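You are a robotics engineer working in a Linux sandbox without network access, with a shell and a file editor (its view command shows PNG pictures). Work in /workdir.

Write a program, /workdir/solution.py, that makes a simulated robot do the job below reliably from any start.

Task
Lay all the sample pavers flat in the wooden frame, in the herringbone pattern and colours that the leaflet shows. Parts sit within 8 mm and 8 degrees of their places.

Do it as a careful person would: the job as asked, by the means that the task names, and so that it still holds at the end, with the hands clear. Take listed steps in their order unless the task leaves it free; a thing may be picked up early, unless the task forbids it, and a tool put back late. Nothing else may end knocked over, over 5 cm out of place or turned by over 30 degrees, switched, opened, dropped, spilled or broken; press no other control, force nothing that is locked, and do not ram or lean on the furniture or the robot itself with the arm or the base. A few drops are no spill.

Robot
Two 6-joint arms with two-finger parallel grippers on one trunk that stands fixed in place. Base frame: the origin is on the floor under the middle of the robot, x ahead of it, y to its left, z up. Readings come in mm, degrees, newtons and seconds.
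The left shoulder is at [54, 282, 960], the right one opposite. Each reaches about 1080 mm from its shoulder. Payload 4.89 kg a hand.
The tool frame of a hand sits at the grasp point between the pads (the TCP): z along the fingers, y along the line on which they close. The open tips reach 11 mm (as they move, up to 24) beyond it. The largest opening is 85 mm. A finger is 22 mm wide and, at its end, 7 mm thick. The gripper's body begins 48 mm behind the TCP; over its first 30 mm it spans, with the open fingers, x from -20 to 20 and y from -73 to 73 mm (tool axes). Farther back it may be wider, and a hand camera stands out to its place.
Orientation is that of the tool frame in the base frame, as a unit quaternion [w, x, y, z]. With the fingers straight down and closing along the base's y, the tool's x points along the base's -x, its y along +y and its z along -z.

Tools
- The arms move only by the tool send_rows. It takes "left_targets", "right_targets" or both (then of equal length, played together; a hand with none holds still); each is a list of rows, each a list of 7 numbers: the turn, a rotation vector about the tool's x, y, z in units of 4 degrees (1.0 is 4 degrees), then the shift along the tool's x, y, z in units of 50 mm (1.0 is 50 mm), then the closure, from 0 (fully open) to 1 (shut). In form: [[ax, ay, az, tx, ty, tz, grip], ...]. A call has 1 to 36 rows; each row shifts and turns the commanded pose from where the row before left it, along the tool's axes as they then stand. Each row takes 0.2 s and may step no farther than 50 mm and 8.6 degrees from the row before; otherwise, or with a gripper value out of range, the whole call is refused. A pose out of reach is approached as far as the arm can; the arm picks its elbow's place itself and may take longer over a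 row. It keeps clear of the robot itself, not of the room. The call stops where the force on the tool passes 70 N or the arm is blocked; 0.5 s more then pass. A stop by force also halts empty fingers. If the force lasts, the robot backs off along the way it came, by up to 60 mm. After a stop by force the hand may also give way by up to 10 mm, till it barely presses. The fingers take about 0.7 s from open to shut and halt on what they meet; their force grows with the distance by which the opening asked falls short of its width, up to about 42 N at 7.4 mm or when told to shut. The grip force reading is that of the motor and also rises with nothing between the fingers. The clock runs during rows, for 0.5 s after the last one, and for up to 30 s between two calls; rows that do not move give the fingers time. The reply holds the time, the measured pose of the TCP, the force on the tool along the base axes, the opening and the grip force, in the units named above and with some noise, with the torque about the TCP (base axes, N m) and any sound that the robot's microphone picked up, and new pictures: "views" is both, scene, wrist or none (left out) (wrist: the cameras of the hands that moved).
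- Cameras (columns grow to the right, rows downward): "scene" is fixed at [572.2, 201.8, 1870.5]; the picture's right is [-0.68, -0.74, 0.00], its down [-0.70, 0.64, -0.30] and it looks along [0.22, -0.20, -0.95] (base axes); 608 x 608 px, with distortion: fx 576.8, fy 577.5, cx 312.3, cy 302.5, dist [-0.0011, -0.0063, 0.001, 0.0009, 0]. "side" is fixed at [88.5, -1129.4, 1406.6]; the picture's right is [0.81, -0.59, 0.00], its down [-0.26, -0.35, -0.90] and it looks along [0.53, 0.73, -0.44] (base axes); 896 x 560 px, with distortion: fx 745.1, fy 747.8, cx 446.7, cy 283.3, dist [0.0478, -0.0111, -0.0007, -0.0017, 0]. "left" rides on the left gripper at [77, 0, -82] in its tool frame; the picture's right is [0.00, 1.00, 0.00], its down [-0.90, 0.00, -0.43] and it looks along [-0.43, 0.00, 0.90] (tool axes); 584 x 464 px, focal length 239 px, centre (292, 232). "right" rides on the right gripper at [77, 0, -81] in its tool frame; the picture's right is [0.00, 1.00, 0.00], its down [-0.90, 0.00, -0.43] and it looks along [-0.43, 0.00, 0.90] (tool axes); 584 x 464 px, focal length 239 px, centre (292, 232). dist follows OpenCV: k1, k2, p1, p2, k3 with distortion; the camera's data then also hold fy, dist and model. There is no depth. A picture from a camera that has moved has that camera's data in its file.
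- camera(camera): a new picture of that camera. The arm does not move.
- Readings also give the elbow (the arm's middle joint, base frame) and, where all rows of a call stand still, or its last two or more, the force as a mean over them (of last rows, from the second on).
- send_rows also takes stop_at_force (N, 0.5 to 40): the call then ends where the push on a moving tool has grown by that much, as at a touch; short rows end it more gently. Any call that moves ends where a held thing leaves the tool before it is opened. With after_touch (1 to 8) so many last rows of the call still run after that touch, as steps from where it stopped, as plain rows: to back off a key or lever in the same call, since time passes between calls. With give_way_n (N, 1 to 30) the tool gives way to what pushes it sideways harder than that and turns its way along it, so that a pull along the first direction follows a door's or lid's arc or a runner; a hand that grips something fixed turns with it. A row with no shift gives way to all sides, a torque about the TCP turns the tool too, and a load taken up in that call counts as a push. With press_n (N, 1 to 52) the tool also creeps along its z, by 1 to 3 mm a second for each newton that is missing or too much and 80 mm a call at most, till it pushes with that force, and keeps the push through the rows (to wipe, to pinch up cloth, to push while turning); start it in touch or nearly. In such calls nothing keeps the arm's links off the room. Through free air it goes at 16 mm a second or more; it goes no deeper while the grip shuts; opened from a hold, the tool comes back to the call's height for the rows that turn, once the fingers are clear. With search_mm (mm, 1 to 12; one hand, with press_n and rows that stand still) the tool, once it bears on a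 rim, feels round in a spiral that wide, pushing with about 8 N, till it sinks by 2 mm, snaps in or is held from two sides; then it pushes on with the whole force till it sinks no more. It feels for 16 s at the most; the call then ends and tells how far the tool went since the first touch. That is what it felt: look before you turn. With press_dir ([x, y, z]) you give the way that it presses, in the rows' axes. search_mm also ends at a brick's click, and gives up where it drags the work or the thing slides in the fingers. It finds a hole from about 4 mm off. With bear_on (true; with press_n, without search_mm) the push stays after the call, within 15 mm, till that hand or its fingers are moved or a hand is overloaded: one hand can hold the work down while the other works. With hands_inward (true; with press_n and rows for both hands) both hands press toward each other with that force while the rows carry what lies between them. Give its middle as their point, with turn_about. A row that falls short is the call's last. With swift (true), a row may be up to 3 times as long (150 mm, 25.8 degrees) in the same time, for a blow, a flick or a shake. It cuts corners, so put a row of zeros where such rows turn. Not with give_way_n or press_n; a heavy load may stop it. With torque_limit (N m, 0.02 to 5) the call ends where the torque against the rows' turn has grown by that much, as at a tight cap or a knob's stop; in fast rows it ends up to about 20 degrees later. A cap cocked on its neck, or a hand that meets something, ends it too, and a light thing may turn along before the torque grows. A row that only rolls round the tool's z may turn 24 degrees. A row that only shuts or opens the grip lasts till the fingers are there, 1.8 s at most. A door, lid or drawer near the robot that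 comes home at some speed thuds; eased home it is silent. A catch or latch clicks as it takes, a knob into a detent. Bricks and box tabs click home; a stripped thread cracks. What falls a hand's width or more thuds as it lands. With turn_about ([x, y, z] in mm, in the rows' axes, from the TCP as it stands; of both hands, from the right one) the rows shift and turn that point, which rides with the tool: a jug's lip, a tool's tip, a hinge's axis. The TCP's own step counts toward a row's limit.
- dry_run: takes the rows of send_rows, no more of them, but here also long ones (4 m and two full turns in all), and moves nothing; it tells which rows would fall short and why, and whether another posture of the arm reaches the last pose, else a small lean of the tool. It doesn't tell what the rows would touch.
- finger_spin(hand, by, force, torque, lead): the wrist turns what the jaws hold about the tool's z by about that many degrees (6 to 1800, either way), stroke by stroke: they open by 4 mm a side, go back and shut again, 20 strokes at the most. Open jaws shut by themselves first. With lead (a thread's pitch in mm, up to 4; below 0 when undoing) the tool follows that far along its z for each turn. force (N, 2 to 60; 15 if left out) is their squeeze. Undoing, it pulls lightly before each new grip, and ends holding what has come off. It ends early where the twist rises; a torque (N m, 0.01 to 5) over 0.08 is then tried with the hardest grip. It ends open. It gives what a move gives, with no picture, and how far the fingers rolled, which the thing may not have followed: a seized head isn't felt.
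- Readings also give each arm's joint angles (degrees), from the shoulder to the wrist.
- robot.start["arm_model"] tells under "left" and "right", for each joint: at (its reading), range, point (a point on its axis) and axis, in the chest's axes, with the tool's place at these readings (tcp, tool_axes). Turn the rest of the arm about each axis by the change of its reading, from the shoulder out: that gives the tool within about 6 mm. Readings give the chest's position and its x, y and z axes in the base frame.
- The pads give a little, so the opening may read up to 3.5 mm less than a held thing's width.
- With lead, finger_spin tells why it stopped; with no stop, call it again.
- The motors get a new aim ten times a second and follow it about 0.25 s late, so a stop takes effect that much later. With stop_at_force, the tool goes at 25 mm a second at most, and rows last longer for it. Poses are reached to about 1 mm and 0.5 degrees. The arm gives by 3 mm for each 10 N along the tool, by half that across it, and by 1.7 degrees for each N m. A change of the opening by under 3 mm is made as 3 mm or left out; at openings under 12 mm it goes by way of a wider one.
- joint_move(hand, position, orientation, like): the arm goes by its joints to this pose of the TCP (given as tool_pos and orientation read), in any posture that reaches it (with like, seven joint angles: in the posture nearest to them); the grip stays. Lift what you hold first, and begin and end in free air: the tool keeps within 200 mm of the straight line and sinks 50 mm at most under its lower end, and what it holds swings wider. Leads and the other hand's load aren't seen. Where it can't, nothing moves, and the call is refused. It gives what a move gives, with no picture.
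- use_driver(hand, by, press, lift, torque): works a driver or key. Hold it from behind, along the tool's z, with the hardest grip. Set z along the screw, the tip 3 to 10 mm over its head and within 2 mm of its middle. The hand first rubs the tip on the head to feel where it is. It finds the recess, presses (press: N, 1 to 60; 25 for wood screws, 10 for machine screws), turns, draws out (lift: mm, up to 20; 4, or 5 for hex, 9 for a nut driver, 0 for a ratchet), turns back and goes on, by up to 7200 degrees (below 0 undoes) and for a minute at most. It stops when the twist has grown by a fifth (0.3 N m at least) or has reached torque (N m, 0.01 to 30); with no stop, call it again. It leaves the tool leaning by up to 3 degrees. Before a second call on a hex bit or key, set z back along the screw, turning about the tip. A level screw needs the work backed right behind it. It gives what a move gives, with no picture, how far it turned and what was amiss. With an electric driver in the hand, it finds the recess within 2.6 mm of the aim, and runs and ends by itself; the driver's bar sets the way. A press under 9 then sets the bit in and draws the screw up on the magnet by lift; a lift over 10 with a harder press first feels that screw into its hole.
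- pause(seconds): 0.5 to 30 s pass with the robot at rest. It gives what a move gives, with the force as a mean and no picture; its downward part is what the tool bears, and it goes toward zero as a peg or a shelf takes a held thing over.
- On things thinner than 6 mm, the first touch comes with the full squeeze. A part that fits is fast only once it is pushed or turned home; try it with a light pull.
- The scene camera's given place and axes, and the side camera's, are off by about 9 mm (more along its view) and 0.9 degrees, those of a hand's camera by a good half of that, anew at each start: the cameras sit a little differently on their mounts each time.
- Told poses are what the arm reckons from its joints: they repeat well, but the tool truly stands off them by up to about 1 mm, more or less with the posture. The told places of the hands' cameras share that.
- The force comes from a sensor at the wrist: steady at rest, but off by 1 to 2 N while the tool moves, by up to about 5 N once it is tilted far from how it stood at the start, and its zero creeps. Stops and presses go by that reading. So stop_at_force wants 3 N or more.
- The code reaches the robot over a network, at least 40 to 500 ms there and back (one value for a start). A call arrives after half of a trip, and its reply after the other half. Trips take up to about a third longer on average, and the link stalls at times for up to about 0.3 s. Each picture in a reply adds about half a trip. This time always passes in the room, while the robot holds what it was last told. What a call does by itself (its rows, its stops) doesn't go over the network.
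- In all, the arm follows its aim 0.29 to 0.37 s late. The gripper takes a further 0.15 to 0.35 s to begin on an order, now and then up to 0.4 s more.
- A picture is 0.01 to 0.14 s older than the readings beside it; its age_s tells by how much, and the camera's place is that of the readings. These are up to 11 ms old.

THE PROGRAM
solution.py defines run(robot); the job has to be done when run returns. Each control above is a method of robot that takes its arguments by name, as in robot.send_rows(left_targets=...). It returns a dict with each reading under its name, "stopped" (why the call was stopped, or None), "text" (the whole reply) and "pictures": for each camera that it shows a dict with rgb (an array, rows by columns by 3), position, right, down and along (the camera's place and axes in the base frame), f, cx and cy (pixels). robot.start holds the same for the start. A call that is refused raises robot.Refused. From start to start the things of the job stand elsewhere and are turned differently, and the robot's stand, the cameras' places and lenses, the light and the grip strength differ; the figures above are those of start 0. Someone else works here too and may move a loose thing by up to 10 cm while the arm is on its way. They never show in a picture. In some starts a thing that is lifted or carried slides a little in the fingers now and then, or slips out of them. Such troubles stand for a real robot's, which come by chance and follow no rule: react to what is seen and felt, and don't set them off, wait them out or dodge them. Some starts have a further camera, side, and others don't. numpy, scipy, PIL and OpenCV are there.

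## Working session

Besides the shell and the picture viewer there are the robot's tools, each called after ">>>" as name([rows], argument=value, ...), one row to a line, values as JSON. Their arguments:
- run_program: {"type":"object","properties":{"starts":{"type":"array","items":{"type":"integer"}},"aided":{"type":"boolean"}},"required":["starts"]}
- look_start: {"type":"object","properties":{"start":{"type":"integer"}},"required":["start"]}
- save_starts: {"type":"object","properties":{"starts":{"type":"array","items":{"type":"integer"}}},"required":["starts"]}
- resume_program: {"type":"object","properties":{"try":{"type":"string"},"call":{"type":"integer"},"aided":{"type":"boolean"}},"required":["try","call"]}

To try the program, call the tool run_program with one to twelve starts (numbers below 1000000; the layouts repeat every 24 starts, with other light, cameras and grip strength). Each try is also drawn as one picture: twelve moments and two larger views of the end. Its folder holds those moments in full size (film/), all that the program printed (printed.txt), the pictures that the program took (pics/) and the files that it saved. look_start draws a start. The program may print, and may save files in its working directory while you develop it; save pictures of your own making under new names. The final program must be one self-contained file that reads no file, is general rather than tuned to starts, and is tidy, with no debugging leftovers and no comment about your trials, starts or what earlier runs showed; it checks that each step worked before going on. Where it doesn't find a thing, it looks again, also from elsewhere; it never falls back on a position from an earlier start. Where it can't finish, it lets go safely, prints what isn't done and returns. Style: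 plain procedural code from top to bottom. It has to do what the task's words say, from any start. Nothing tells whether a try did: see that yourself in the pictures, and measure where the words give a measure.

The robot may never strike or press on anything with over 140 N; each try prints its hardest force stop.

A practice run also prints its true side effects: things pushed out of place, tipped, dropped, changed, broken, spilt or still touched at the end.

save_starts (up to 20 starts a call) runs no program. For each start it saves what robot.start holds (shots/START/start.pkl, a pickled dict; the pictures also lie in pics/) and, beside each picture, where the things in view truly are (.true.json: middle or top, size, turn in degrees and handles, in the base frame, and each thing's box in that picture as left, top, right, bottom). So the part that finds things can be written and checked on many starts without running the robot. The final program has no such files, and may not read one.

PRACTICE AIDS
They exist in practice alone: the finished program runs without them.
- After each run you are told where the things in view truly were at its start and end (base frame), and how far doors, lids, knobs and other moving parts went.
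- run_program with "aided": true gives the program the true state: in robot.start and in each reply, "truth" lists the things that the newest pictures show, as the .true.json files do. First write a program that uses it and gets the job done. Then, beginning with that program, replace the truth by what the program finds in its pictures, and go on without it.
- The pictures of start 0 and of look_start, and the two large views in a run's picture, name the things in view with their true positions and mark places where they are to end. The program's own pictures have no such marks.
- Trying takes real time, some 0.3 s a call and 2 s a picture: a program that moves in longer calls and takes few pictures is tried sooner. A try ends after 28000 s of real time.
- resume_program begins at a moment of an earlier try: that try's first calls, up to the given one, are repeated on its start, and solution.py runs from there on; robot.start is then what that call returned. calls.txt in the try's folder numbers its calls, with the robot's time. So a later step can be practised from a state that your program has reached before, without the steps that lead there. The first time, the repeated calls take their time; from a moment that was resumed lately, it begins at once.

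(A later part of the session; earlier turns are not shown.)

```bash
cd /workdir; sed -n 301,560p dev/p5_world.py; cat dev/dbg.py dev/x_drop.py dev/lg.py
```

```text
    return look(job, arm)


def views_of(job, place, distance, rolls):
    """Views of a place by the handiest arm, one for each roll of its hand that is possible."""
    arm = min(job.arms, key=lambda arm: (arm.held is None, np.linalg.norm(place - arm.base) + 100 * arm.parked))
    for roll in rolls:
        for lean in range(0, 60, 10):
            pose = aimed_pose(arm, place, roll, lean) @ make_pose([0, 0, -distance])
            if reachable(arm, pose) and hand_clearance(job, pose, WIDE, things(job)) > 15:
                yield look_from(job, arm, pose)
                break


def overviews(job):
    """Views of the whole work area: from the scene camera with the arms aside, then from the hands."""
    if all(arm.held is None for arm in job.arms):
        for arm in job.arms:
            park(job, arm)
        yield look(job)
    for x, y in ((780, -50), (750, -350), (980, -400), (750, -600), (780, 100), (750, 350), (980, 400), (750, 600)):
        yield from views_of(job, np.array([x, y, job.level]), 220, [0])


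# ---------------------------------------------------------------- the survey

def seek_frame(job):
    """Find the frame afresh, first from above the place where it was seen last."""
    for view in itertools.chain(views_of(job, job.frame[:3, 3], 190, [0]), overviews(job)):
        if view.arm is not None:
            if view.arm.held is not None:
                view.labels[outline_mask(view, apply(view.tool, corners_of(view.arm.held)), 3)] = LABEL["hidden"]
            frame = find_frame(view, job.level)
            if frame is not None:
                report('seek frame', untwist(inverse(job.frame) @ frame))
                job.frame, job.frame_known = frame, True
                return
    raise Stuck("the frame is not found")


def adjust(frame, views, first, guess):
    """Fit to views of the frame the error of the camera's mount (six values) and a shift and turn (four more).

    These move the frame for the first arm, and the readings for the second. Returns the agreeing share and the values."""
    def settle(values):
        for view in views:
            view.pose = shifted(view.told, np.zeros(3) if first else values[6:9]) @ twist(values[:6])
        return shifted(frame, values[6:9]) @ make_pose([0, 0, 0], values[9]) if first else frame

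    def residuals(trial):
        pose = settle(trial)
        return np.concatenate([edge_errors(seen, pose @ mount) for seen, mount in traces])

    values = guess
    for reach in (20, 14, 8, 5, 3, 2, 1.5):
        moved = settle(values)
        rails = rails_of(moved)
        traces = [(trace(view, rail, [bed_of(moved)] + [other for other in rails if other is not rail], reach),
                   inverse(moved) @ rail.pose) for view in views for rail in rails]
        traces = [(seen, mount) for seen, mount in traces if len(seen.points)]
        if len(traces) < 8:
            return 0.0, values
        values = solve(residuals, [5, 5, 5, 0.6, 0.6, 0.6] + ([10, 10, 10, 2] if first else [2, 2, 2, 0]), 0.2 * reach, values, 3)
    return np.mean(np.concatenate([seen.found for seen, _ in traces]) & (np.abs(residuals(values)) < 0.8)), values


def calibrate(job, arm):
    """Find how a hand's camera truly sits, from views of the frame all round.

    The first arm also fixes where the frame is; the second one's readings get an offset to agree with that."""
    first = arm is job.arms[0]
    views = []
    for aside, ahead, height, yaw, lean in ((40, -10, 190, 0, (0, 0)), (110, -20, 90, 90, (0, 0)),
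                                            (60, -70, 130, -170, (0, 0)), (60, -20, 110, -90, (0, 0)),
                                            (60, 30, 120, 0, (0, -25)), (120, -40, 110, 0, (-20, 0))):
        place = job.frame[:3, 3] + [ahead, aside * arm.side, height]
        poses = (tool_pose(place - [back, 0, 0], yaw * arm.side, (lean[0] * arm.side, lean[1])) for back in range(0, 200, 10))
        pose = next((pose for pose in poses if reachable(arm, pose) and hand_clearance(job, pose, WIDE, things(job)) > 15), None)
        if pose is not None:
            views.append(look_from(job, arm, pose))
    if len(views) < 4:
        raise Stuck("the frame is out of reach")
    guesses = [np.array([*slip, 0, 0, 0, *views[0].told[:3, :3] @ slip * first, 0]) for slip in grid([-8, 0, 8], [-8, 0, 8], [0.0])]
    results = [adjust(job.frame, views, first, guess) for guess in guesses]
    share, values = max(results, key=lambda result: result[0])
    report('calibrated', arm.name, values, [result[0] for result in results])
    if share < 0.66:
        raise Setback("the views of the frame do not agree")
    job.camera_error[arm.name], arm.calibrated, shift = values[:6], True, values[6:9]
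    if first:
        job.frame = shifted(job.frame, shift) @ make_pose([0, 0, 0], values[9])
        job.level = job.frame[2, 3] - BED_HEIGHT
    else:
        arm.offset, arm.pose, arm.aim = arm.offset + shift, shifted(arm.pose, shift), shifted(arm.aim, shift)


def survey(job):
    """Find the frame, the leaflet, the table and the pavers, and bring all cameras into agreement."""
    views = []
    for view in overviews(job):
        views.append(view)
        job.leaflet = find_leaflet(view, job.level) if job.leaflet is None else job.leaflet
        job.frame = find_frame(view, job.level) if job.frame is None else job.frame
        if job.leaflet is not None and job.frame is not None:
            break
    if job.frame is None:
        raise Stuck("the frame is not found")
    seek_frame(job)
    for arm in job.arms:
        calibrate(job, arm)
    scene = views[0]
    rough = find_frame(scene, job.level)
    if rough is not None:
        seen = fit_frame([scene], rough, [], [10, 10, 10, 1, 1, 2], (4, 3, 2)).pose
        scene.pose = job.frame @ inverse(seen) @ scene.pose
        job.camera_error["scene"] = untwist(inverse(scene.told) @ scene.pose)
        leaflet = find_leaflet(scene, job.level)
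        job.leaflet = job.leaflet if leaflet is None else leaflet
    job.outline = table_outline(job, views)
    note_pavers(job, scene)
    report('survey', job.frame[:3, 3], yaw_of(job.frame), job.camera_error['scene'], len(job.loose))


# ---------------------------------------------------------------- looking for a paver that is not where it was

def evidence_of(job, view, colour):
    """For each pixel: 1 where a colour shows that no known thing explains, 0 where it does not show, else 0.5."""
    expected = expected_labels(view, low_things(job), job.level)
    shows = view.labels == LABEL[colour]
    explained = reshaped(expected == LABEL[colour], cv2.MORPH_DILATE, 5) | covered_by(view, leaflet_of(job))
    if colour == "grey":
        explained |= beyond_table(job, view)
    if colour == "beige":
        sand = expected == LABEL["sand"]
        shows &= ~reshaped(sand, cv2.MORPH_DILATE, 5)
        shows = reshaped(shows | beige_on_sand(view, sand), cv2.MORPH_CLOSE, 5)
    return np.float32(np.where(view.labels == LABEL["hidden"], 0.5, shows * np.where(explained, 0.5, 1.0)))


def unexplained_spots(job, view, colour):
    """The places where a view may show a paver that is on no list, the likeliest first."""
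    spots = []
    for patch in patches_of(reshaped(evidence_of(job, view, colour) == 1, cv2.MORPH_OPEN, 5), 60):
        spot = back_project(view, middle_of(patch), job.level + THICK)
        grain = grain_at(view, spot)
        if grain < 3.2 and patch.sum() * grain ** 2 > 250 and table_margin(job, spot) > -20:
            spots.append((patch.sum() * grain ** 2, spot))
    report('spots', colour, [(int(area), spot[:2].round()) for area, spot in spots])
    return [spot for _, spot in sorted(spots, key=lambda entry: -entry[0])]


def height_map(job, spot):
    """A function that gives, near a spot, the height of the known things under points."""
    span = np.arange(-150.0, 151, 2)
    cells = grid(span, span, [0]) + [*spot[:2], 0]
    heights = np.full(len(cells), job.level)
    for box in low_things(job):
        under = distance_to(box, cells + [0, 0, box.pose[2, 3]]) < -2
        heights[under] = np.maximum(heights[under], box.pose[2, 3] + box.half[2])

    def height_under(points):
        i, j = np.clip(np.rint((points[..., :2] - cells[0, :2]) / 2), 0, len(span) - 1).astype(int).T
        return heights[i * len(span) + j].T

    return height_under


def pose_in(job, views, colour, spot):
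    """The pose of an unlisted paver that lies in any way near a spot, or None if the views show none."""
    half = HALF_SIZE[colour]
    images = [evidence_of(job, view, colour) for view in views]
    height_under = height_map(job, spot)
    rim = edge_samples(half, (half // 4).astype(int))[0]

    @functools.lru_cache
    def blurred(size):
        return [cv2.GaussianBlur(image, (0, 0), 0.5 + size / 2) for image in images]

    def rate(poses, size):
        points = rim @ poses[:, :3, :3].transpose(0, 2, 1) + poses[:, None, :3, 3]
        afloat = np.abs((points[..., 2] - height_under(points)).min(1))
        matches = [match(view, image, half, poses, 2 + size / 4) for view, image in zip(views, blurred(size))]
        return np.mean(matches, axis=0) - 0.02 * np.maximum(afloat - 2, 0) / size

    lying = [twist([0, 0, rise, *turn]) for rise, turn in ((-8, (0, 0, 0)), (18, (0, 0, 0)), (5, (0, 25, 0)), (5, (90, 0, 0)))]
    starts = [make_pose(spot, yaw) @ way for yaw in range(0, 360, 30) for way in lying] + [twist([*spot + [0, 0, 20], 0, 90, 0])]
    distinct = []
    for pose in climb(np.array(starts), rate):
        paver = make_paver(colour, pose)
        if all(mismatch(paver, other) > 4 for other in distinct):
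            distinct.append(paver)
    others = low_things(job)
    results = [fit_box(views, paver, paver.pose, others, [2, 2, 2, 4, 4, 4], (6, 4, 3, 2, 1.5), creases=True)
               for paver in distinct[:16]]
    for result in results:
        result.score = rate(result.pose[None], 1.0)[0]
    best = max(results, key=lambda result: result.score + 2 * result.share)
    report('pose', colour, len(views), best.score, best.share, best.count, best.pose[:3, 3], yaw_of(best.pose), tilt_of(best.pose))
    if best.share < 0.5 or best.score + best.share < 0.85:
        return None
    for height in (job.level, job.level + BED_HEIGHT):
        if tilt_of(best.pose) < 5 and abs(best.pose[2, 3] - THICK / 2 - height) < 3:
            level = make_pose([*best.pose[:2, 3], height + THICK / 2], yaw_of(best.pose))
            return fit_box(views, paver, level, others, [2, 2, 0, 0, 0, 3], (3, 2, 1.5)).pose
    return best.pose


def locate(job, colour, spot):
    """Look at a spot from several sides and list the paver that lies there. Returns whether it is a new one."""
    turn = 35 * (len(job.failures) % 3 - 1)
    views = list(views_of(job, spot, 100, [turn - 110, turn, turn + 110]))
    for view in views:
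        note_pavers(job, view, take_new=False)
    pose = pose_in(job, views, colour, spot) if views else None
    if pose is None:
        return False
    paver = make_paver(colour, pose)
    listed = len(job.loose) + len(job.laid)
    job.loose = [other for other in job.loose if other.colour != colour or not overlap(paver, other)]
    for slot, other in zip(list(job.laid), laid_pavers(job)):
        if other.colour == colour and overlap(paver, other):
            take_back(job, slot)
    add_loose(job, colour, pose, sure=True)
    return len(job.loose) + len(job.laid) > listed


def take_back(job, slot):
    """Count a slot as open again. Returns the pose that its paver had."""
    job.unchecked.discard(slot)
    return job.frame @ job.laid.pop(slot)


def search_views(job, colour, place):
    if place is not None:
        yield from views_of(job, place, 150, [0, 120])
    if colour in missing_colours(job):
        yield from overviews(job)


def seek_paver(job, colour, place):
    """Look for a paver that is on no list: round a place if one is given, and all over if one is missing."""
    tried = []
    for view in search_views(job, colour, place):
        note_pavers(job, view, take_new=False)
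        for spot in unexplained_spots(job, view, colour)[:3]:
            if sum(np.linalg.norm(spot - other) < 30 for other in tried) < 2:
                tried.append(spot)
                if locate(job, colour, spot):
                    return
    report('NOTFOUND', colour, place)
    job.unfound += colour in missing_colours(job)


# ---- development logging
import pickle as _pk, time as _tm, traceback as _tb, copy as _cp
np.set_printoptions(precision=2, suppress=True, linewidth=220, legacy='1.25') if np.__version__ >= '2' else np.set_printoptions(precision=2, suppress=True, linewidth=220)
_LOG = []; _J = {}; _HOOK = []
_OUT = open('log.txt', 'w') if __name__ != 'solution' or not __import__('os').environ.get('OFFLINE') else __import__('sys').stdout
def _r(x):
    if isinstance(x, (float, np.floating)): return round(float(x), 2)
    if isinstance(x, np.ndarray): return np.round(x, 1).tolist() if abs(x).max() > 100 else np.round(x, 2).tolist()
    if isinstance(x, (list, tuple)): return type(x)(_r(y) for y in x)
    return x
def report(*a):
    print('[%d]' % _J.get('n', 0), *[_r(x) for x in a], file=_OUT, flush=True)
class _Spy:
    def __init__(s, r): s._r = r; s.start = r.start; s.Refused = r.Refused
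    def raw(s, n, **k):
        r = getattr(s._r, n)(**k); _J['n'] = _J.get('n', 0) + 1; _J['truth'] = r.get('truth', _J.get('truth')); _J['t'] = r.get('time', _J.get('t'))
        if n == 'camera': _J['pic'] = r['pictures'][k['camera']]
        if r.get('stopped') and 'as much as was asked' not in r['stopped']: report('STOPPED', r['stopped'][:200])
        for line in r['text'].split('\n'):
            if any(w in line for w in ('sound', 'thud', 'heard', 'short')): report('TEXT', line[:200])
        return r
    def __getattr__(s, n):
        return lambda **k: _HOOK[0](s, n, k) if _HOOK else s.raw(n, **k)
_look = look
def look(job, arm=None):
    v = _look(job, arm)
    st = {k: _cp.deepcopy(x) for k, x in vars(job).items() if k not in ('robot',)}
    pic = dict(_J['pic']); pic['rgb'] = cv2.imencode('.png', np.ascontiguousarray(pic['rgb']))[1]
    who = [f.name for f in _tb.extract_stack()[:-1] if f.name not in ('look_from', 'views_of', 'search_views')][-1]
    _LOG.append(dict(n=_J['n'], who=who, arm=arm and arm.name, pic=pic, job=st, truth=_J.get('truth')))
    return v
_pose_in = pose_in
def pose_in(job, views, colour, spot):
    if _LOG: _LOG[-1]['locate'] = (len(views), colour, spot)
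    return _pose_in(job, views, colour, spot)
_new_job = new_job
def new_job(robot):
    _J['job'] = _new_job(robot); return _J['job']
_run = run
def run(robot):
    t = _tm.time(); c = _tm.process_time()
    try: _run(_Spy(robot))
    except Exception: report('CRASH', _tb.format_exc()); raise
    finally:
        _pk.dump(_LOG, open('log.pkl', 'wb')); print('real %.0f cpu %.0f robot %.0f' % (_tm.time() - t, _tm.process_time() - c, _J.get('t') or 0))


# ---- development: open the fingers on purpose in mid-carry, to practise the recovery
import random as _rd
_DROP = 0.4
def _drop(spy, n, k):
    job = _J['job']
    if 'rng' not in _J: _J['rng'] = _rd.Random(int(job.arms[0].pose[0, 3] * 10)); _J['drops'] = 0
    rng = _J['rng']
    arm = next((a for a in job.arms if a.held is not None), None)
    names = [f.name for f in _tb.extract_stack()]
    if n != 'send_rows' or arm is None or 'travel' not in names or 'lay' not in names or arm.name + '_targets' not in k: return spy.raw(n, **k)
    key = arm.name + '_targets'; rows = k[key]
    if len(rows) < 5 or rng.random() > _DROP or _J['drops'] >= 14: return spy.raw(n, **k)
    _J['drops'] += 1
    cut = rng.randint(max(0, len(rows) - 12), len(rows) - 4)
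    new = rows[:cut] + [[*r[:6], 0.35] for r in rows[cut:cut + 4]]
    spy.raw(n, **{key: new})
    r = spy.raw(n, **{key: [[0, 0, 0, 0, 0, -0.4, 0.35], [0, 0, 0, 0, 0, 0, 1.0], [0, 0, 0, 0, 0, 0, 1.0], [0, 0, 0, 0, 0, 0, 1.0]]})
    report('DROP', arm.held.colour, cut, len(rows))
    return dict(r, stopped='the held thing left the tool')
_HOOK.append(_drop)
import pickle,sys,copy,os
os.environ['OFFLINE']='1'
sys.path.insert(0,'/workdir')
import solution as S
from solution import *
def load(run): return pickle.load(open(f'/workdir/runs/{run}/log.pkl','rb'))
class R:
    def __init__(s,e): s.e=e
    def camera(s,camera):
        p=dict(s.e['pic']); p['rgb']=cv2.imdecode(p['rgb'],1); return {'pictures':{camera:p}}
def restore(e, **over):
    job=Record(**copy.deepcopy(e['job'])); job.robot=R(e)
    for k,v in over.items(): setattr(job,k,v)
    arm=next((a for a in job.arms if a.name==e['arm']),None)
    return job,arm
def view_of(job,arm): return S._look(job,arm)
def draw(view,boxes,others=(),scale=3,creases=True,reach=2,crop=None):
    im=cv2.resize(np.uint8(np.clip(view.rgb*1.4,0,255))[...,::-1],None,fx=scale,fy=scale,interpolation=cv2.INTER_CUBIC).copy()
    allp=[]
    for b in boxes:
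        t=trace(view,b,[o for o in list(others)+list(boxes) if o is not b],reach,creases)
        if not len(t.points): continue
        px=project(view,apply(b.pose,t.points))[0]; allp.append(px)
        for p,q,f in zip(px,t.pixels,t.found):
            cv2.circle(im,tuple(np.int32(((p+.5)*scale-.5)*16)),12,(0,255,0),-1,cv2.LINE_AA,4)
            if f: cv2.circle(im,tuple(np.int32(((q+.5)*scale-.5)*16)),12,(255,0,255),-1,cv2.LINE_AA,4)
    if crop is not None and allp:
        p=np.vstack(allp)*scale; lo=np.maximum(p.min(0)-crop,0).astype(int); hi=(p.max(0)+crop).astype(int); im=im[lo[1]:hi[1],lo[0]:hi[0]]
    return im
```

```bash
cd /workdir; sed -n 1,290p dev/p6_act.py
```

```text
# ---------------------------------------------------------------- planning

OFF_CENTRE = 15.0       # a long paver is held this far from its middle if that frees the fingers of its neighbours
TOPPLE = 45.0           # a paver that stood on its side is set down at this slant, so that it falls flat


def grip_mount(half, aside=0.0, pitch=0.0, depth=GRIP_DEPTH):
    """A held paver's pose in the tool's axes."""
    return inverse(twist([-aside, 0, half[2] - depth, 0, pitch, 0]) @ tool_pose([0, 0, tip_reach(2 * half[1])], 0))


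def held_flat(paver):
    """Whether the fingers have a paver by its sides rather than by its faces."""
    return paver.half[2] == THICK / 2


def ready_opening(paver):
    return 2 * paver.half[1] + 12


def failures_near(job, place):
    return sum(np.linalg.norm((pose[:3, 3] - place)[:2]) < 45 for pose in job.failures)


def grip_for(job, arm, paver, mount, boxes, spare, room):
    """How an arm best takes a paver by its upper edge, with length to spare and room round the hand; or None."""
    options = []
    for turn in turns_of(paver):
        pose = paver.pose @ turn @ inverse(mount)
        above = pose @ make_pose([0, 0, -GRIP_DEPTH - 8])
        if reachable(arm, pose, spare) and reachable(arm, above, 2):
            free = hand_clearance(job, pose, ready_opening(paver), boxes)
            if free >= room:
                tried = sum(np.abs(untwist(inverse(pose) @ failed)).max() < 10 for failed in job.failures)
                options.append(Record(arm=arm, pose=pose, above=above, held=make_box(mount, paver.half, paver.colour), shift=None,
                                      cost=abs(posture(arm, pose)[2]) / 20 - min(free, 8) + 15 * (free < 2) + 40 * tried))
    return min(options, key=lambda option: option.cost, default=None)


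def any_grip(job, paver, way):
    """How to take a paver however it lies, if possible in the way that it is to be laid; or None."""
    boxes = things(job, but=paver)
    options = []
    for seat in restated(paver):
        if seat.pose[2, 2] < 0.5 or seat.half[1] > 25 or not (held_flat(seat) or seat.half[1] == THICK / 2):
            continue
        asides = (0, OFF_CENTRE, -OFF_CENTRE, 26, -26, 33, -33) if seat.half[0] > 30 else (0, 10, -10)
        for arm, aside, pitch, depth in itertools.product(job.arms, asides, (0, 15, -15, 30, -30), (GRIP_DEPTH, 5.0)):
            grip = grip_for(job, arm, seat, grip_mount(seat.half, aside, pitch, depth), boxes, 6.0, 0.5)
            if grip is not None and tilt_of(grip.pose) < 60:
                direct = held_flat(seat) and pitch == 0 and aside == way.aside and arm.name in way.arms
                grip.cost += tilt_of(grip.pose) / 5 + abs(pitch) / 3 + abs(aside) / 5 + 4 * (GRIP_DEPTH - depth) \
                    + 20 * (not held_flat(seat)) - 8 * direct
                options.append(grip)
    return min(options, key=lambda option: option.cost, default=None)


def fall_height(job, pose, boxes):
    """How far over a pose the hand has to stay because the fingers meet something."""
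    return next((height for height in range(60) if
                 min(hand_clearance(job, shifted(pose, [0, 0, height]), opening, boxes) for opening in (40.0, RELEASE)) >= 0.2), 60)


def setting_poses(job, arm, target, held):
    """The tool poses with which an arm can set a held paver down at a target."""
    poses = [target @ turn @ inverse(held.pose) for turn in turns_of(held)]
    return [pose for pose in poses if reachable(arm, pose) and reachable(arm, shifted(pose, [0, 0, 40]), 2)
            and hand_clearance(job, pose, READY, leaflet_of(job)) > 0]


def laying_pose(job, arm, slot, held, boxes):
    """The best tool pose for laying a held paver in a slot, and the height from which the paver then has to fall."""
    options = [Record(pose=pose, fall=fall_height(job, pose, boxes)) for pose in setting_poses(job, arm, job.frame @ slot_pose(slot), held)]
    return min(options, key=lambda option: (option.fall // 4, abs(posture(arm, option.pose)[2])), default=Record(pose=None, fall=np.inf))


def way_to_lay(job, slot):
    """How far from its middle a paver for a slot is best held, the arms that can lay it so, and how far it falls."""
    colour = PATTERN[slot][0]
    boxes = rails_of(job.frame) + [slot_paver(job, number) for number in {*range(slot), *job.laid} - {slot}]
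    ways = []
    for aside in (0.0,) if colour == "grey" else (0.0, OFF_CENTRE):
        held = make_paver(colour, grip_mount(HALF_SIZE[colour], aside))
        falls = {arm.name: laying_pose(job, arm, slot, held, boxes).fall for arm in job.arms}
        least = min(falls.values())
        ways.append(Record(aside=aside, mount=held.pose, arms=[name for name, fall in falls.items() if fall < least + 3], fall=least))
    return min(ways, key=lambda way: way.fall + way.aside / 5)


def pressing_plan(job, paver, shift, boxes):
    """How shut fingertips, as little leaned as will do, can press on a paver and slide it by a shift; or None."""
    corners = corners_of(paver)
    top = np.array([*corners[corners[:, 2] > corners[:, 2].max() - 8, :2].mean(0), corners[:, 2].max()])
    for arm in sorted(job.arms, key=lambda arm: np.linalg.norm(top - arm.base) + 100 * arm.parked):
        for lean, roll in itertools.product(range(0, 50, 5), (0, 40, -40, 155, -155, 90, -90, 130, -130)):
            pose = aimed_pose(arm, top, roll, lean)
            pads = apply(pose, grid([-11, 11], [-7.5, 7.5], [tip_reach(SHUT)]))
            pose = shifted(pose, top - pads[pads[:, 2] < pads[:, 2].min() + 0.5].mean(0))
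            if all(reachable(arm, trial, 8) and hand_clearance(job, shifted(trial, [0, 0, 6]), SHUT, boxes) > 3
                   for trial in (shifted(pose, part * shift) for part in np.linspace(0, 1, 5))):
                return Record(arm=arm, pose=pose, shift=shift)
    return None


def sliding_plan(job, paver, way, spare, room):
    """The shortest straight slide after which a paver can be gripped, best by an arm that can lay it; or None."""
    boxes = things(job, but=paver)
    waist = waist_points(paver)
    berth = min(clearance(waist, boxes) - 0.5, 6.0)
    options = []
    for angle in np.radians(np.arange(0, 360, 10)):
        for length in range(10, 330, 10):
            shift = length * np.array([np.cos(angle), np.sin(angle), 0])
            moved = make_paver(paver.colour, shifted(paver.pose, shift))
            if clearance(waist + shift, boxes) < berth or table_margin(job, waist + shift).min() < 5 \
                    or any(length > cost + 60 for cost, _ in options):
                break
            able = {arm.name for arm in job.arms if grip_for(job, arm, moved, way.mount, boxes, spare, room)}
            if able:
                options.append((length + (0 if able & set(way.arms) else 200), shift))
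            if able & set(way.arms):
                break
    plans = (pressing_plan(job, paver, shift, boxes) for _, shift in sorted(options, key=lambda option: option[0])[:8])
    return next(filter(None, plans), None)


def loosening_plan(job, paver):
    """How to slide a wedged paver a little way toward where there is most room; or None."""
    boxes = things(job, but=paver)
    rim = rim_points(paver) + [0, 0, 4]
    angles = np.radians(np.arange(0, 360, 30))
    shifts = 25 * np.stack([np.cos(angles), np.sin(angles), 0 * angles], 1)

    def hindrance(shift):
        beside = np.min([distance_to(box, rim + shift) for box in boxes if box.colour != "sand"], axis=0)
        return np.maximum(5 - beside, 0).mean() + 0.1 * max(0, 60 - table_margin(job, rim + shift).min())

    shifts = np.roll(sorted(shifts, key=hindrance), -failures_near(job, paver.pose[:3, 3]), axis=0)
    return next(filter(None, (pressing_plan(job, paver, shift, boxes) for shift in shifts)), None)


def table_grips(job, paver, way):
    """The grips that the arms have on a paver on the table; they need more leeway where a grip has failed before."""
    failures = failures_near(job, paver.pose[:3, 3]) // 2
    grips = (grip_for(job, arm, paver, way.mount, things(job, but=paver), 6.0 + 12 * failures, 2.5 + 4 * failures) for arm in job.arms)
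    return list(filter(None, grips))


def plan_for(job, paver, way):
    """How to take a paver from the table, or else how to slide it to where it can be taken; or None."""
    grips = table_grips(job, paver, way)
    if grips:
        return min(grips, key=lambda grip: (grip.arm.name not in way.arms, grip.arm.parked))
    failures = failures_near(job, paver.pose[:3, 3]) // 2
    return sliding_plan(job, paver, way, 18.0 + 12 * failures, 7.0 + 4 * failures)


def pavers_for(job, slot):
    """The loose pavers of a slot's colour, first those that leave the fewest to be passed from arm to arm."""
    colour = PATTERN[slot][0]
    pavers = [paver for paver in job.loose if paver.colour == colour]
    slots = [number for number in open_slots(job) if PATTERN[number][0] == colour]
    costs = np.zeros((len(pavers), len(slots)))
    for i, paver in enumerate(pavers):
        able = {grip.arm.name for grip in table_grips(job, paver, job.ways[slot])}
        nearest = min(job.arms, key=lambda arm: np.linalg.norm(paver.pose[:3, 3] - arm.base))
        costs[i] = [0.0 if (able or {nearest.name}) & set(job.ways[number].arms) else 3.0 for number in slots]
        costs[i, 0] += 0.3 * (not able) + np.linalg.norm(paver.pose[:3, 3] - job.frame[:3, 3]) / 5000 \
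            + 2 * failures_near(job, paver.pose[:3, 3])

    def total(i):
        rest = np.delete(np.delete(costs, i, 0), 0, 1)
        return costs[i, 0] + rest[linear_sum_assignment(rest)].sum()

    return [pavers[i] for i in sorted(range(len(pavers)), key=total)]


def free_place(job, arm, way):
    """A tool pose that sets the held paver on a free part of the table, where it can be taken in a given way; or None."""
    boxes, takers = things(job), [taker for taker in job.arms if taker.name in way.arms]
    spots = grid(np.arange(WORK_LOW[0], WORK_HIGH[0], 12.0), np.arange(WORK_LOW[1], WORK_HIGH[1], 12.0), [job.level + THICK / 2])
    free = np.min([distance_to(box, spots) for box in boxes] + [table_margin(job, spots)], axis=0)
    spots = spots[(free > 36) & (np.linalg.norm((spots - arm.base)[:, :2], axis=1) < 910)]
    spots = spots[[failures_near(job, spot) == 0 for spot in spots]]
    spots = spots[np.argsort(np.linalg.norm(spots - arm.pose[:3, 3], axis=1) - 5 * np.minimum(table_margin(job, spots), 130))]
    for room, wanted in ((25.0, takers), (16.0, takers), (16.0, [arm])):
        near = np.any([np.linalg.norm((spots - taker.base)[:, :2], axis=1) < 910 for taker in wanted], axis=0)
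        for spot, yaw in itertools.product(spots[near], (90, 0, 45, 135)):
            paver = make_paver(arm.held.colour, make_pose(spot, yaw))
            waist = waist_points(paver)
            if min(table_margin(job, waist).min() - 10, clearance(waist, boxes)) < room \
                    or not any(grip_for(job, taker, paver, way.mount, boxes, 14.0, 6.0) for taker in wanted):
                continue
            targets = [paver.pose @ twist([0, 0, 0, slant, 0, 0]) for slant in ((0,) if held_flat(arm.held) else (TOPPLE, -TOPPLE))]
            targets = [shifted(target, [0, 0, job.level - apply(target, CORNERS * arm.held.half)[:, 2].min()]) for target in targets]
            poses = [pose for target in targets for pose in setting_poses(job, arm, target, arm.held)
                     if hand_clearance(job, pose, ready_opening(arm.held), boxes) > 4]
            if poses:
                return min(poses, key=lambda pose: abs(posture(arm, pose)[2]))
    return None


def roomiest_pose(job, slot):
    """The pose near a slot's own that keeps farthest from the rails and from the pavers as they lie."""
    paver = slot_paver(job, slot)
    waist = waist_points(make_paver(paver.colour, np.eye(4)))
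    near = [box for box in rails_of(job.frame) + laid_pavers(job) if distance_to(box, apply(paver.pose, waist)).min() < 8]

    def strains(trial):
        points = apply(paver.pose @ make_pose([*trial[:2], 0], trial[2]), waist)
        return [max(1.5 - distance_to(box, points).min(), 0) for box in near] + list(trial * [0.5, 0.5, 0.8])

    x, y, yaw = least_squares(strains, np.zeros(3)).x
    return paver.pose @ make_pose([x, y, 0], yaw)


def lies_well(job, slot, paver):
    """Whether a paver lies near enough to its slot and leaves the open slots free.

    The demand grows where the next paver did not go in, and shrinks where the paver has been set right before."""
    others = [number for number in open_slots(job) if number != slot]
    waist = waist_points(paver)
    intrusion = max([-distance_to(slot_paver(job, number), waist).min() + min(job.catches[number] // 2, 1) for number in others],
                    default=0.0)
    return mismatch(paver, slot_paver(job, slot)) < 6.5 and intrusion < 1.5 + job.corrections[slot] // 2


# ---------------------------------------------------------------- handling

def fail(job, arm, reason):
    """Note where a step failed, lift the hand and give the step up."""
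    job.failures.append(arm.pose)
    lift(job, arm, 30)
    raise Setback(reason)


def press(job, plan, force):
    """Press on a paver's top with shut fingers and slide it. Returns how far over the expected height it is."""
    arm = plan.arm
    bring(job, arm, shifted(plan.pose, [0, 0, 14]), SHUT, rest=2)
    if not feel_down(job, arm, shifted(plan.pose, [0, 0, -8]), force):
        fail(job, arm, "no paver was felt under the fingers")
    height = arm.pose[2, 3] - plan.pose[2, 3]
    if plan.shift.any():
        down = (arm.aim[:3, :3].T @ [0, 0, -1]).tolist()
        move(job, arm, [shifted(arm.aim, plan.shift)], stride=8.0, press_n=6, press_dir=down)
    report('press', height, plan.shift, arm.force)
    lift(job, arm, 25)
    return height


def slide(job, paver, plan):
    paver.sure, paver.grain = False, 3.0
    press(job, plan, 4.0)
    paver.pose = shifted(paver.pose, plan.shift)


def pick(job, paver, grip):
    """Take a paver by its upper edge, lift it and see how it is held."""
    arm, opening = grip.arm, ready_opening(grip.held)
    bring(job, arm, grip.above, opening, rest=1)
    forget(job, paver)
    feel_down(job, arm, grip.pose)
    if np.linalg.norm((arm.pose - grip.pose)[:3, 3]) > 2.5:
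        mark_lost(job, paver.colour, paver.pose[:3, 3])
        fail(job, arm, "the fingers met something on the way to a paver")
    set_opening(job, arm, SHUT)
    if not holding(arm, grip.held):
        mark_lost(job, paver.colour, paver.pose[:3, 3])
        set_opening(job, arm, min(max(opening, arm.width + 8), WIDE))
        fail(job, arm, "the fingers missed a paver")
    arm.held = Record(**vars(grip.held), sure=True, catches=0)
    arm.held.pose = arm.held.pose.copy()
    arm.held.pose[[0, 2], 3] = apply(inverse(arm.pose), paver.pose[:3, 3])[[0, 2]]
    lift(job, arm, THICK + BED_HEIGHT + 12, rest=2)
    note_held(arm, look(job, arm))


def let_go(job, arm, opening):
    arm.held = None
    set_opening(job, arm, opening)


def put_aside(job, arm, way):
    """Set the held paver down on a free part of the table."""
    held, pose = arm.held, free_place(job, arm, way)
    if pose is None:
        raise Stuck("there is no free place on the table")
    report('aside', held.colour, held.half, held.sure, pose[:3, 3], tilt_of(pose))
```

```bash
cd /workdir; sed -n 291,570p dev/p6_act.py
```

```text
    bring(job, arm, shifted(pose, [0, 0, THICK + 16]))
    feel_down(job, arm, shifted(pose, [0, 0, -8]), 4.0)
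    if held.sure and arm.pose[2, 3] > pose[2, 3] + 12:
        job.unfound = 0
        fail(job, arm, "something lies where a paver was to be put aside")
    left = arm.pose @ held.pose
    if held.sure and held_flat(held):
        add_loose(job, held.colour, make_pose([*left[:2, 3], job.level + THICK / 2], yaw_of(left)), sure=False)
    else:
        mark_lost(job, held.colour, left[:3, 3])
    let_go(job, arm, ready_opening(held) + (0 if held_flat(held) else 16))
    move(job, arm, [arm.aim @ make_pose([0, 0, -30])])


def insert(job, arm, pose, fall):
    """Lower the held paver between its neighbours; where it catches, work it in with a small circling move.

    The pose is the hand's with the paver on the bed. Returns whether it has come down to within fall of that."""
    last = np.inf
    for force in (5.0, 7.0, 10.0, 13.0, 16.0):
        feel_down(job, arm, shifted(pose, [0, 0, fall - 3]), force, 1.5)
        height = arm.pose[2, 3] - pose[2, 3]
        report('down' if height < fall + 2.5 else 'CATCH', height, fall, (arm.pose - pose)[:2, 3], arm.force, arm.width)
        if height < fall + 2.5:
            return True
        if height > last - 0.5:
            return False
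        last = height
        corners = [(0, 1), (1, 1), (1, -1), (-1, -1), (-1, 1), (0, 1), (0, 0)]
        move(job, arm, [shifted(pose, [*job.frame[:2, :2] @ corner * 1.8, height - 0.3 * number])
                        for number, corner in enumerate(corners)], stride=1.3)
    return False


def pose_to_lay(job, arm, slot):
    """The tool pose with which the held paver can be laid in a slot as things stand, or None."""
    held, target = arm.held, slot_paver(job, slot)
    if held.colour != target.colour or not (held.sure and held_flat(held)) or tilt_of(held.pose) > 6 or held.catches > 1 \
            or job.unchecked or job.lost or any(distance_to(target, rim_points(paver)).min() < 0 for paver in job.loose):
        return None
    laying = laying_pose(job, arm, slot, held, things(job))
    return laying.pose if laying.fall <= max(job.ways[slot].fall + 3, 9 if arm.name in job.ways[slot].arms else 0) else None


def lay(job, arm, slot, pose):
    """Lower the held paver into its slot, let it go and look how it lies."""
    held = arm.held
    bring(job, arm, shifted(pose, [0, 0, THICK + 8]), rest=2)
    view = look(job, arm)
    note_held(arm, view)
    note_frame(job, view, [make_paver(held.colour, view.tool @ held.pose)])
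    pose = pose_to_lay(job, arm, slot)
    if pose is None or not job.frame_known:
        return
    turn = inverse(job.frame @ slot_pose(slot)) @ pose @ held.pose
    pose = roomiest_pose(job, slot) @ turn @ inverse(held.pose)
    move(job, arm, [shifted(pose, [0, 0, THICK + 3])], rest=1)
    fall = fall_height(job, pose, things(job))
    if not insert(job, arm, pose, fall):
        held.catches += 1
        job.catches[slot] += 1
        if held.catches > 1:
            job.unfound = 0
            job.unchecked = {number for number, paver in zip(job.laid, laid_pavers(job))
                             if distance_to(paver, pose[:3, 3]) < 90}
        move(job, arm, [shifted(arm.aim, [0, 0, 10]), shifted(pose, [0, 0, THICK + 8])])
        raise Setback("a paver did not go into its place")
    if fall > 3:
        lift(job, arm, 1.0)
    released = inverse(job.frame) @ arm.pose @ held.pose @ inverse(turn)
    report('release', slot, fall, untwist(inverse(slot_pose(slot)) @ released)[[0, 1, 2, 5]], arm.force)
    job.laid[slot] = make_pose([*released[:2, 3], THICK / 2], yaw_of(released))
    job.unchecked.add(slot)
    let_go(job, arm, RELEASE)
    lift(job, arm, 14)
    if fall > 3:
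        tamp(job, slot)
    view = look_from(job, arm, within_reach(arm, shifted(pose, [0, 0, 45])))
    note_frame(job, view)
    note_laid(job, view, slot)


def tamp(job, slot):
    """Press down a paver that was let go above the bed, and feel that it is down."""
    paver = make_paver(PATTERN[slot][0], job.frame @ job.laid[slot])
    plan = pressing_plan(job, paver, np.zeros(3), things(job))
    if plan is not None and press(job, plan, 10.0) > 3:
        mark_lost(job, paver.colour, take_back(job, slot)[:3, 3])
        raise Setback("a paver stands proud of the others")


# ---------------------------------------------------------------- the steps of the job

def fetch(job, slot):
    """Look closely at a paver for a slot, then pick it up or slide it to where it can be picked up."""
    way = job.ways[slot]
    chosen, plan = next(((paver, plan) for paver in pavers_for(job, slot) for plan in [plan_for(job, paver, way)] if plan),
                        (None, None))
    if plan is None:
        raise Stuck(f"no {PATTERN[slot][0]} paver can be found and reached")
    note_pavers(job, look_from(job, plan.arm, within_reach(plan.arm, shifted(plan.pose, [0, 0, 55]))))
    paver = next((paver for paver in job.loose if paver.colour == chosen.colour and overlap(paver, chosen)), None)
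    if paver is None or not paver.sure:
        report('UNSURE', chosen.colour, chosen.pose[:3, 3], paver and (getattr(paver, 'score', 0), getattr(paver, 'share', 0), paver.grain))
        forget(job, paver)
        if chosen.colour in missing_colours(job):
            mark_lost(job, chosen.colour, chosen.pose[:3, 3])
        return
    plan = plan_for(job, paver, way)
    if plan is None:
        job.failures.append(paver.pose)
        raise Setback("a paver can be neither gripped nor slid")
    report('plan', slot, plan.arm.name, paver.colour, paver.pose[:3, 3], yaw_of(paver.pose), getattr(paver, 'score', 0), getattr(paver, 'share', 0), plan.shift)
    if plan.shift is None:
        pick(job, paver, plan)
    else:
        slide(job, paver, plan)


def way_for(job, colour):
    """The way in which the next paver of a colour is to be laid."""
    slots = [slot for slot in open_slots(job) + list(job.laid) if PATTERN[slot][0] == colour]
    return job.ways[slots[0]]


def deliver(job, arm):
    """Lay the held paver in the next slot, or put it aside if that cannot be done."""
    slots = open_slots(job)
    pose = pose_to_lay(job, arm, slots[0]) if slots else None
    if pose is None:
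        put_aside(job, arm, way_for(job, arm.held.colour))
    else:
        lay(job, arm, slots[0], pose)


def retrieve(job, paver):
    """Deal with a loose paver that lies in the frame, on something or on its side."""
    way, on_bed = way_for(job, paver.colour), lies_flat_at(paver, job.frame[2, 3])
    slot = next((slot for slot in open_slots(job) if on_bed and slot <= max(job.laid, default=-1) + 1
                 and PATTERN[slot][0] == paver.colour and mismatch(paver, slot_paver(job, slot)) < 14), None)
    if slot is None or not lies_well(job, slot, paver):
        grip = any_grip(job, paver, way)
        report('retrieve', paver.colour, slot, grip and (grip.arm.name, grip.held.half, untwist(grip.held.pose)[[0, 2]], tilt_of(grip.held.pose), tilt_of(grip.pose)))
        if grip is not None:
            return pick(job, paver, grip)
        if slot is None:
            plan = sliding_plan(job, paver, way, 10.0, 2.2) if on_bed else None
        else:
            shift = (slot_paver(job, slot).pose - paver.pose)[:3, 3]
            plan = pressing_plan(job, paver, shift + 1.5 * unit(shift), things(job, but=paver))
            job.corrections[slot] += 1
        if plan is None:
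            plan = loosening_plan(job, paver)
            job.failures.append(paver.pose)
        if plan is None:
            raise Stuck(f"a {paver.colour} paver lies where it can be neither gripped nor slid")
        forget(job, paver)
        mark_lost(job, paver.colour, paver.pose[:3, 3] + plan.shift)
        return slide(job, paver, plan)
    forget(job, paver)
    job.laid[slot] = inverse(job.frame) @ paver.pose


def inspect(job):
    """Look at the first laid paver that is unchecked, and with it at those round it."""
    slot = min(job.unchecked)
    place = (job.frame @ job.laid[slot])[:3, 3]
    for view in views_of(job, place, 85, [0, 90, -90]):
        note_frame(job, view)
        if not job.frame_known:
            return
        for number in sorted(job.unchecked):
            if np.linalg.norm((job.frame @ job.laid[number])[:3, 3] - place) < 70:
                note_laid(job, view, number)
        if slot not in job.unchecked:
            return
    report('NOTLAID', slot)
    mark_lost(job, PATTERN[slot][0], take_back(job, slot)[:3, 3])


def take_step(job):
    """Do the most pressing thing. Returns False once all pavers are laid and have been looked over."""
    carrier = next((arm for arm in job.arms if arm.held is not None), None)
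    astray = [paver for paver in job.loose if not lies_flat_at(paver, job.level)]
    crooked = [slot for slot, paver in zip(job.laid, laid_pavers(job)) if not lies_well(job, slot, paver)]
    missing = missing_colours(job)
    job.unfound = min(job.unfound, len(missing))
    if job.ways is None:
        survey(job)
        job.ways = [way_to_lay(job, slot) for slot in range(len(PATTERN))]
        report('ways', [(int(way.aside), ''.join(name[0] for name in way.arms), way.fall) for way in job.ways])
    elif not job.frame_known:
        report('FRAME')
        seek_frame(job)
        job.ways = [way_to_lay(job, slot) for slot in range(len(PATTERN))]
        job.unchecked = set(job.laid)
    elif carrier is not None:
        deliver(job, carrier)
    elif job.lost:
        lost = job.lost.pop()
        seek_paver(job, lost.colour, lost.place)
    elif len(missing) > job.unfound:
        seek_paver(job, missing[job.unfound], None)
    elif astray:
        retrieve(job, max(astray, key=lambda paver: paver.pose[2, 3]))
    elif job.unchecked:
        inspect(job)
    elif crooked:
        report('CROOKED', crooked[-1], untwist(inverse(slot_pose(crooked[-1])) @ job.laid[crooked[-1]])[[0, 1, 5]])
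        job.corrections[crooked[-1]] += 1
        add_loose(job, PATTERN[crooked[-1]][0], take_back(job, crooked[-1]), sure=True)
    elif open_slots(job):
        job.looked_over = False
        slot = open_slots(job)[0]
        if all(paver.colour != PATTERN[slot][0] for paver in job.loose):
            seek_paver(job, PATTERN[slot][0], None)
            if all(paver.colour != PATTERN[slot][0] for paver in job.loose):
                raise Stuck(f"a {PATTERN[slot][0]} paver is not found")
        else:
            fetch(job, slot)
    elif not job.looked_over:
        job.looked_over, job.unchecked = True, set(job.laid)
    else:
        return False
    return True


def new_job(robot):
    start = robot.start
    arms = [Record(name=name, side=side, base=np.add(start["chest position"], start["arm_model"][name]["point"][0]),
                   offset=np.zeros(3), opening=WIDE, readings=1, held=None, parked=False, calibrated=False)
            for name, side in (("right", -1), ("left", 1))]
    job = Record(robot=robot, arms=arms, table_colour={}, camera_error={name: np.zeros(6) for name in ("left", "right", "scene")},
                 level=WORK_HEIGHT, outline=None, leaflet=None, frame=None, frame_known=False, ways=None,
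                 loose=[], laid={}, unchecked=set(), looked_over=False, lost=[], unfound=0,
                 failures=[], catches=Counter(), corrections=Counter())
    take_readings(job, start)
    for arm in arms:
        arm.aim = arm.pose
        arm.mount = inverse(arm.pose) @ raw_view(start["pictures"][arm.name]).told
    return job


def work(job):
    setbacks = 0
    for _ in range(300):
        try:
            if not take_step(job):
                return
        except (Setback, job.robot.Refused) as reason:
            print("Setback:", reason) if 0 else None
            report('setback', str(reason))
            setbacks += 1
            if setbacks == 40:
                break
    raise Stuck("too many steps went wrong")


def clear_hands(job):
    """Set down whatever is still held, and take both arms aside."""
    for arm in sorted(job.arms, key=lambda arm: arm.held is None):
        try:
            if arm.held is not None:
                feel_down(job, arm, shifted(arm.aim, [0, 0, job.level - arm.aim[2, 3]]))
                let_go(job, arm, ready_opening(arm.held))
            park(job, arm)
        except (Setback, job.robot.Refused) as reason:
            print(f"The {arm.name} arm is not parked:", reason)


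def run(robot):
    job = new_job(robot)
    try:
        work(job)
        print("All pavers are laid.")
    except Stuck as reason:
        print(f"Not done: {reason}; {len(open_slots(job))} of {len(PATTERN)} pavers are not laid.")
    clear_hands(job)
```

```bash
cd /workdir; sed -n '636,650p' runs/010_start3/calls.txt | cut -c1-400; tail -5 runs/010_start3/log.txt; cat runs/010_start3/printed.txt | tail; ls runs/010_start3; cat dev/t_grip.py | head -30; grep -c . runs/010_start3/log.txt; grep -n "SLID\|NOTF\|UNSURE\|CATCH\|CROOK\|FRAME\|TIGHT\|NOTLAID\|STOPPED\|TEXT" runs/010_start*/log.txt | cut -c1-200 | head -80
```

```text
636 1230.3 s camera
637 1232.0 s send_rows
638 1233.7 s send_rows
639 1235.7 s send_rows
640 1237.0 s send_rows
641 1237.0 s camera
642 1243.4 s send_rows
643 1246.5 s send_rows
644 1247.4 s send_rows
645 1250.0 s send_rows
646 1253.1 s send_rows
647 1254.0 s send_rows
648 1255.8 s send_rows
649 1258.7 s send_rows
650 1259.6 s send_rows
[716] setback something lies where a paver was to be put aside
[716] aside grey [20.0, 20.0, 12.0] True [715.9, -537.9, 770.6] 33.51
[719] setback something lies where a paver was to be put aside
[719] aside grey [20.0, 20.0, 12.0] True [727.9, -489.9, 770.6] 33.51
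[722] setback something lies where a paver was to be put aside
Not done: too many steps went wrong; 1 of 19 pavers are not laid.
real 1161 cpu 94 robot 1420
calls.txt
film
film.png
log.pkl
log.txt
pics
printed.txt
solution.py
import sys; sys.path.insert(0,'/workdir/dev')
from t_loc import *
run,n=sys.argv[1].split(':'); L=load(run); i=next(i for i,e in enumerate(L) if e['n']==int(n))
job,views,colour,spot=case(L,i); pose=pose_in(job,views,colour,spot); paver=make_paver(colour,pose); print(pose.round(2))
boxes=things(job)
for seat in restated(paver):
    if seat.pose[2,2]<0.5 or seat.half[1]>25: continue
    for arm in job.arms:
        p=seat.pose@inverse(grip_mount(seat.half,0,0)); print(seat.half,arm.name,np.round(posture(arm,p)),round(tilt_of(p)),[round(hand_clearance(job,seat.pose@inverse(grip_mount(seat.half,a,0)),ready_opening(seat),boxes),1) for a in (-28,-15,0,15,28)])
cv2.imwrite('v/a.png',np.hstack([draw(v,[paver],boxes,scale=1,crop=80)[:220] [:, :] if 0 else cv2.resize(draw(v,[paver],boxes,scale=1,crop=80),(300,300)) for v in views]))
338
runs/010_start1/log.txt:189:[461] SLID 0.77 0.92 36 [-2.23, 0.12, 2.36, -35.14]
runs/010_start1/log.txt:198:[489] SLID 0.76 0.92 36 [-2.36, 0.32, 2.29, -35.43]
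runs/010_start3/log.txt:16:[54] STOPPED stopped in row 16 (right hand): the held thing left the tool; the commanded pose is now the measured one
runs/010_start3/log.txt:42:[118] SLID 0.81 0.93 92 [-0.35, -0.07, -1.69, 2.47]
runs/010_start3/log.txt:89:[214] SLID 0.73 0.87 89 [-0.28, 0.27, 1.54, -2.39]
runs/010_start3/log.txt:91:[214] FRAME
runs/010_start3/log.txt:108:[235] FRAME
runs/010_start3/log.txt:148:[320] STOPPED stopped in row 5 (right hand): the held thing left the tool; the commanded pose is now the measured one
runs/010_start3/log.txt:212:[465] STOPPED stopped in row 3 (right hand): the held thing left the tool; the commanded pose is now the measured one
runs/010_start3/log.txt:284:[641] SLID 0.76 0.88 34 [-2.32, -0.18, 2.82, -33.51]
runs/010_start5/log.txt:100:[246] CATCH 21.89 0 [0.36, -0.84] [0.1, -0.8, -1.5] 40.1
runs/010_start5/log.txt:109:[261] FRAME
runs/010_start5/log.txt:138:[309] STOPPED stopped in row 3 (right hand): the held thing left the tool; the commanded pose is now the measured one
runs/010_start5/log.txt:183:[408] CATCH 14.8 0 [-1.31, -0.78] [0.7, 0.9, -3.1] 40.1
runs/010_start5/log.txt:189:[421] STOPPED stopped in row 3 (right hand): the held thing left the tool; the commanded pose is now the measured one
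runs/010_start5/log.txt:199:[447] TIGHT -8.95 [857.7, -154.6, 864.2] [1085.3, -336.4, 845.4]
runs/010_start6/log.txt:13:[53] SLID 0.72 0.86 59 [0.01, -0.35, 0.06, 3.21]
runs/010_start6/log.txt:159:[390] SLID 0.52 0.73 89 [3.56, -0.36, 3.03, -13.13]
```

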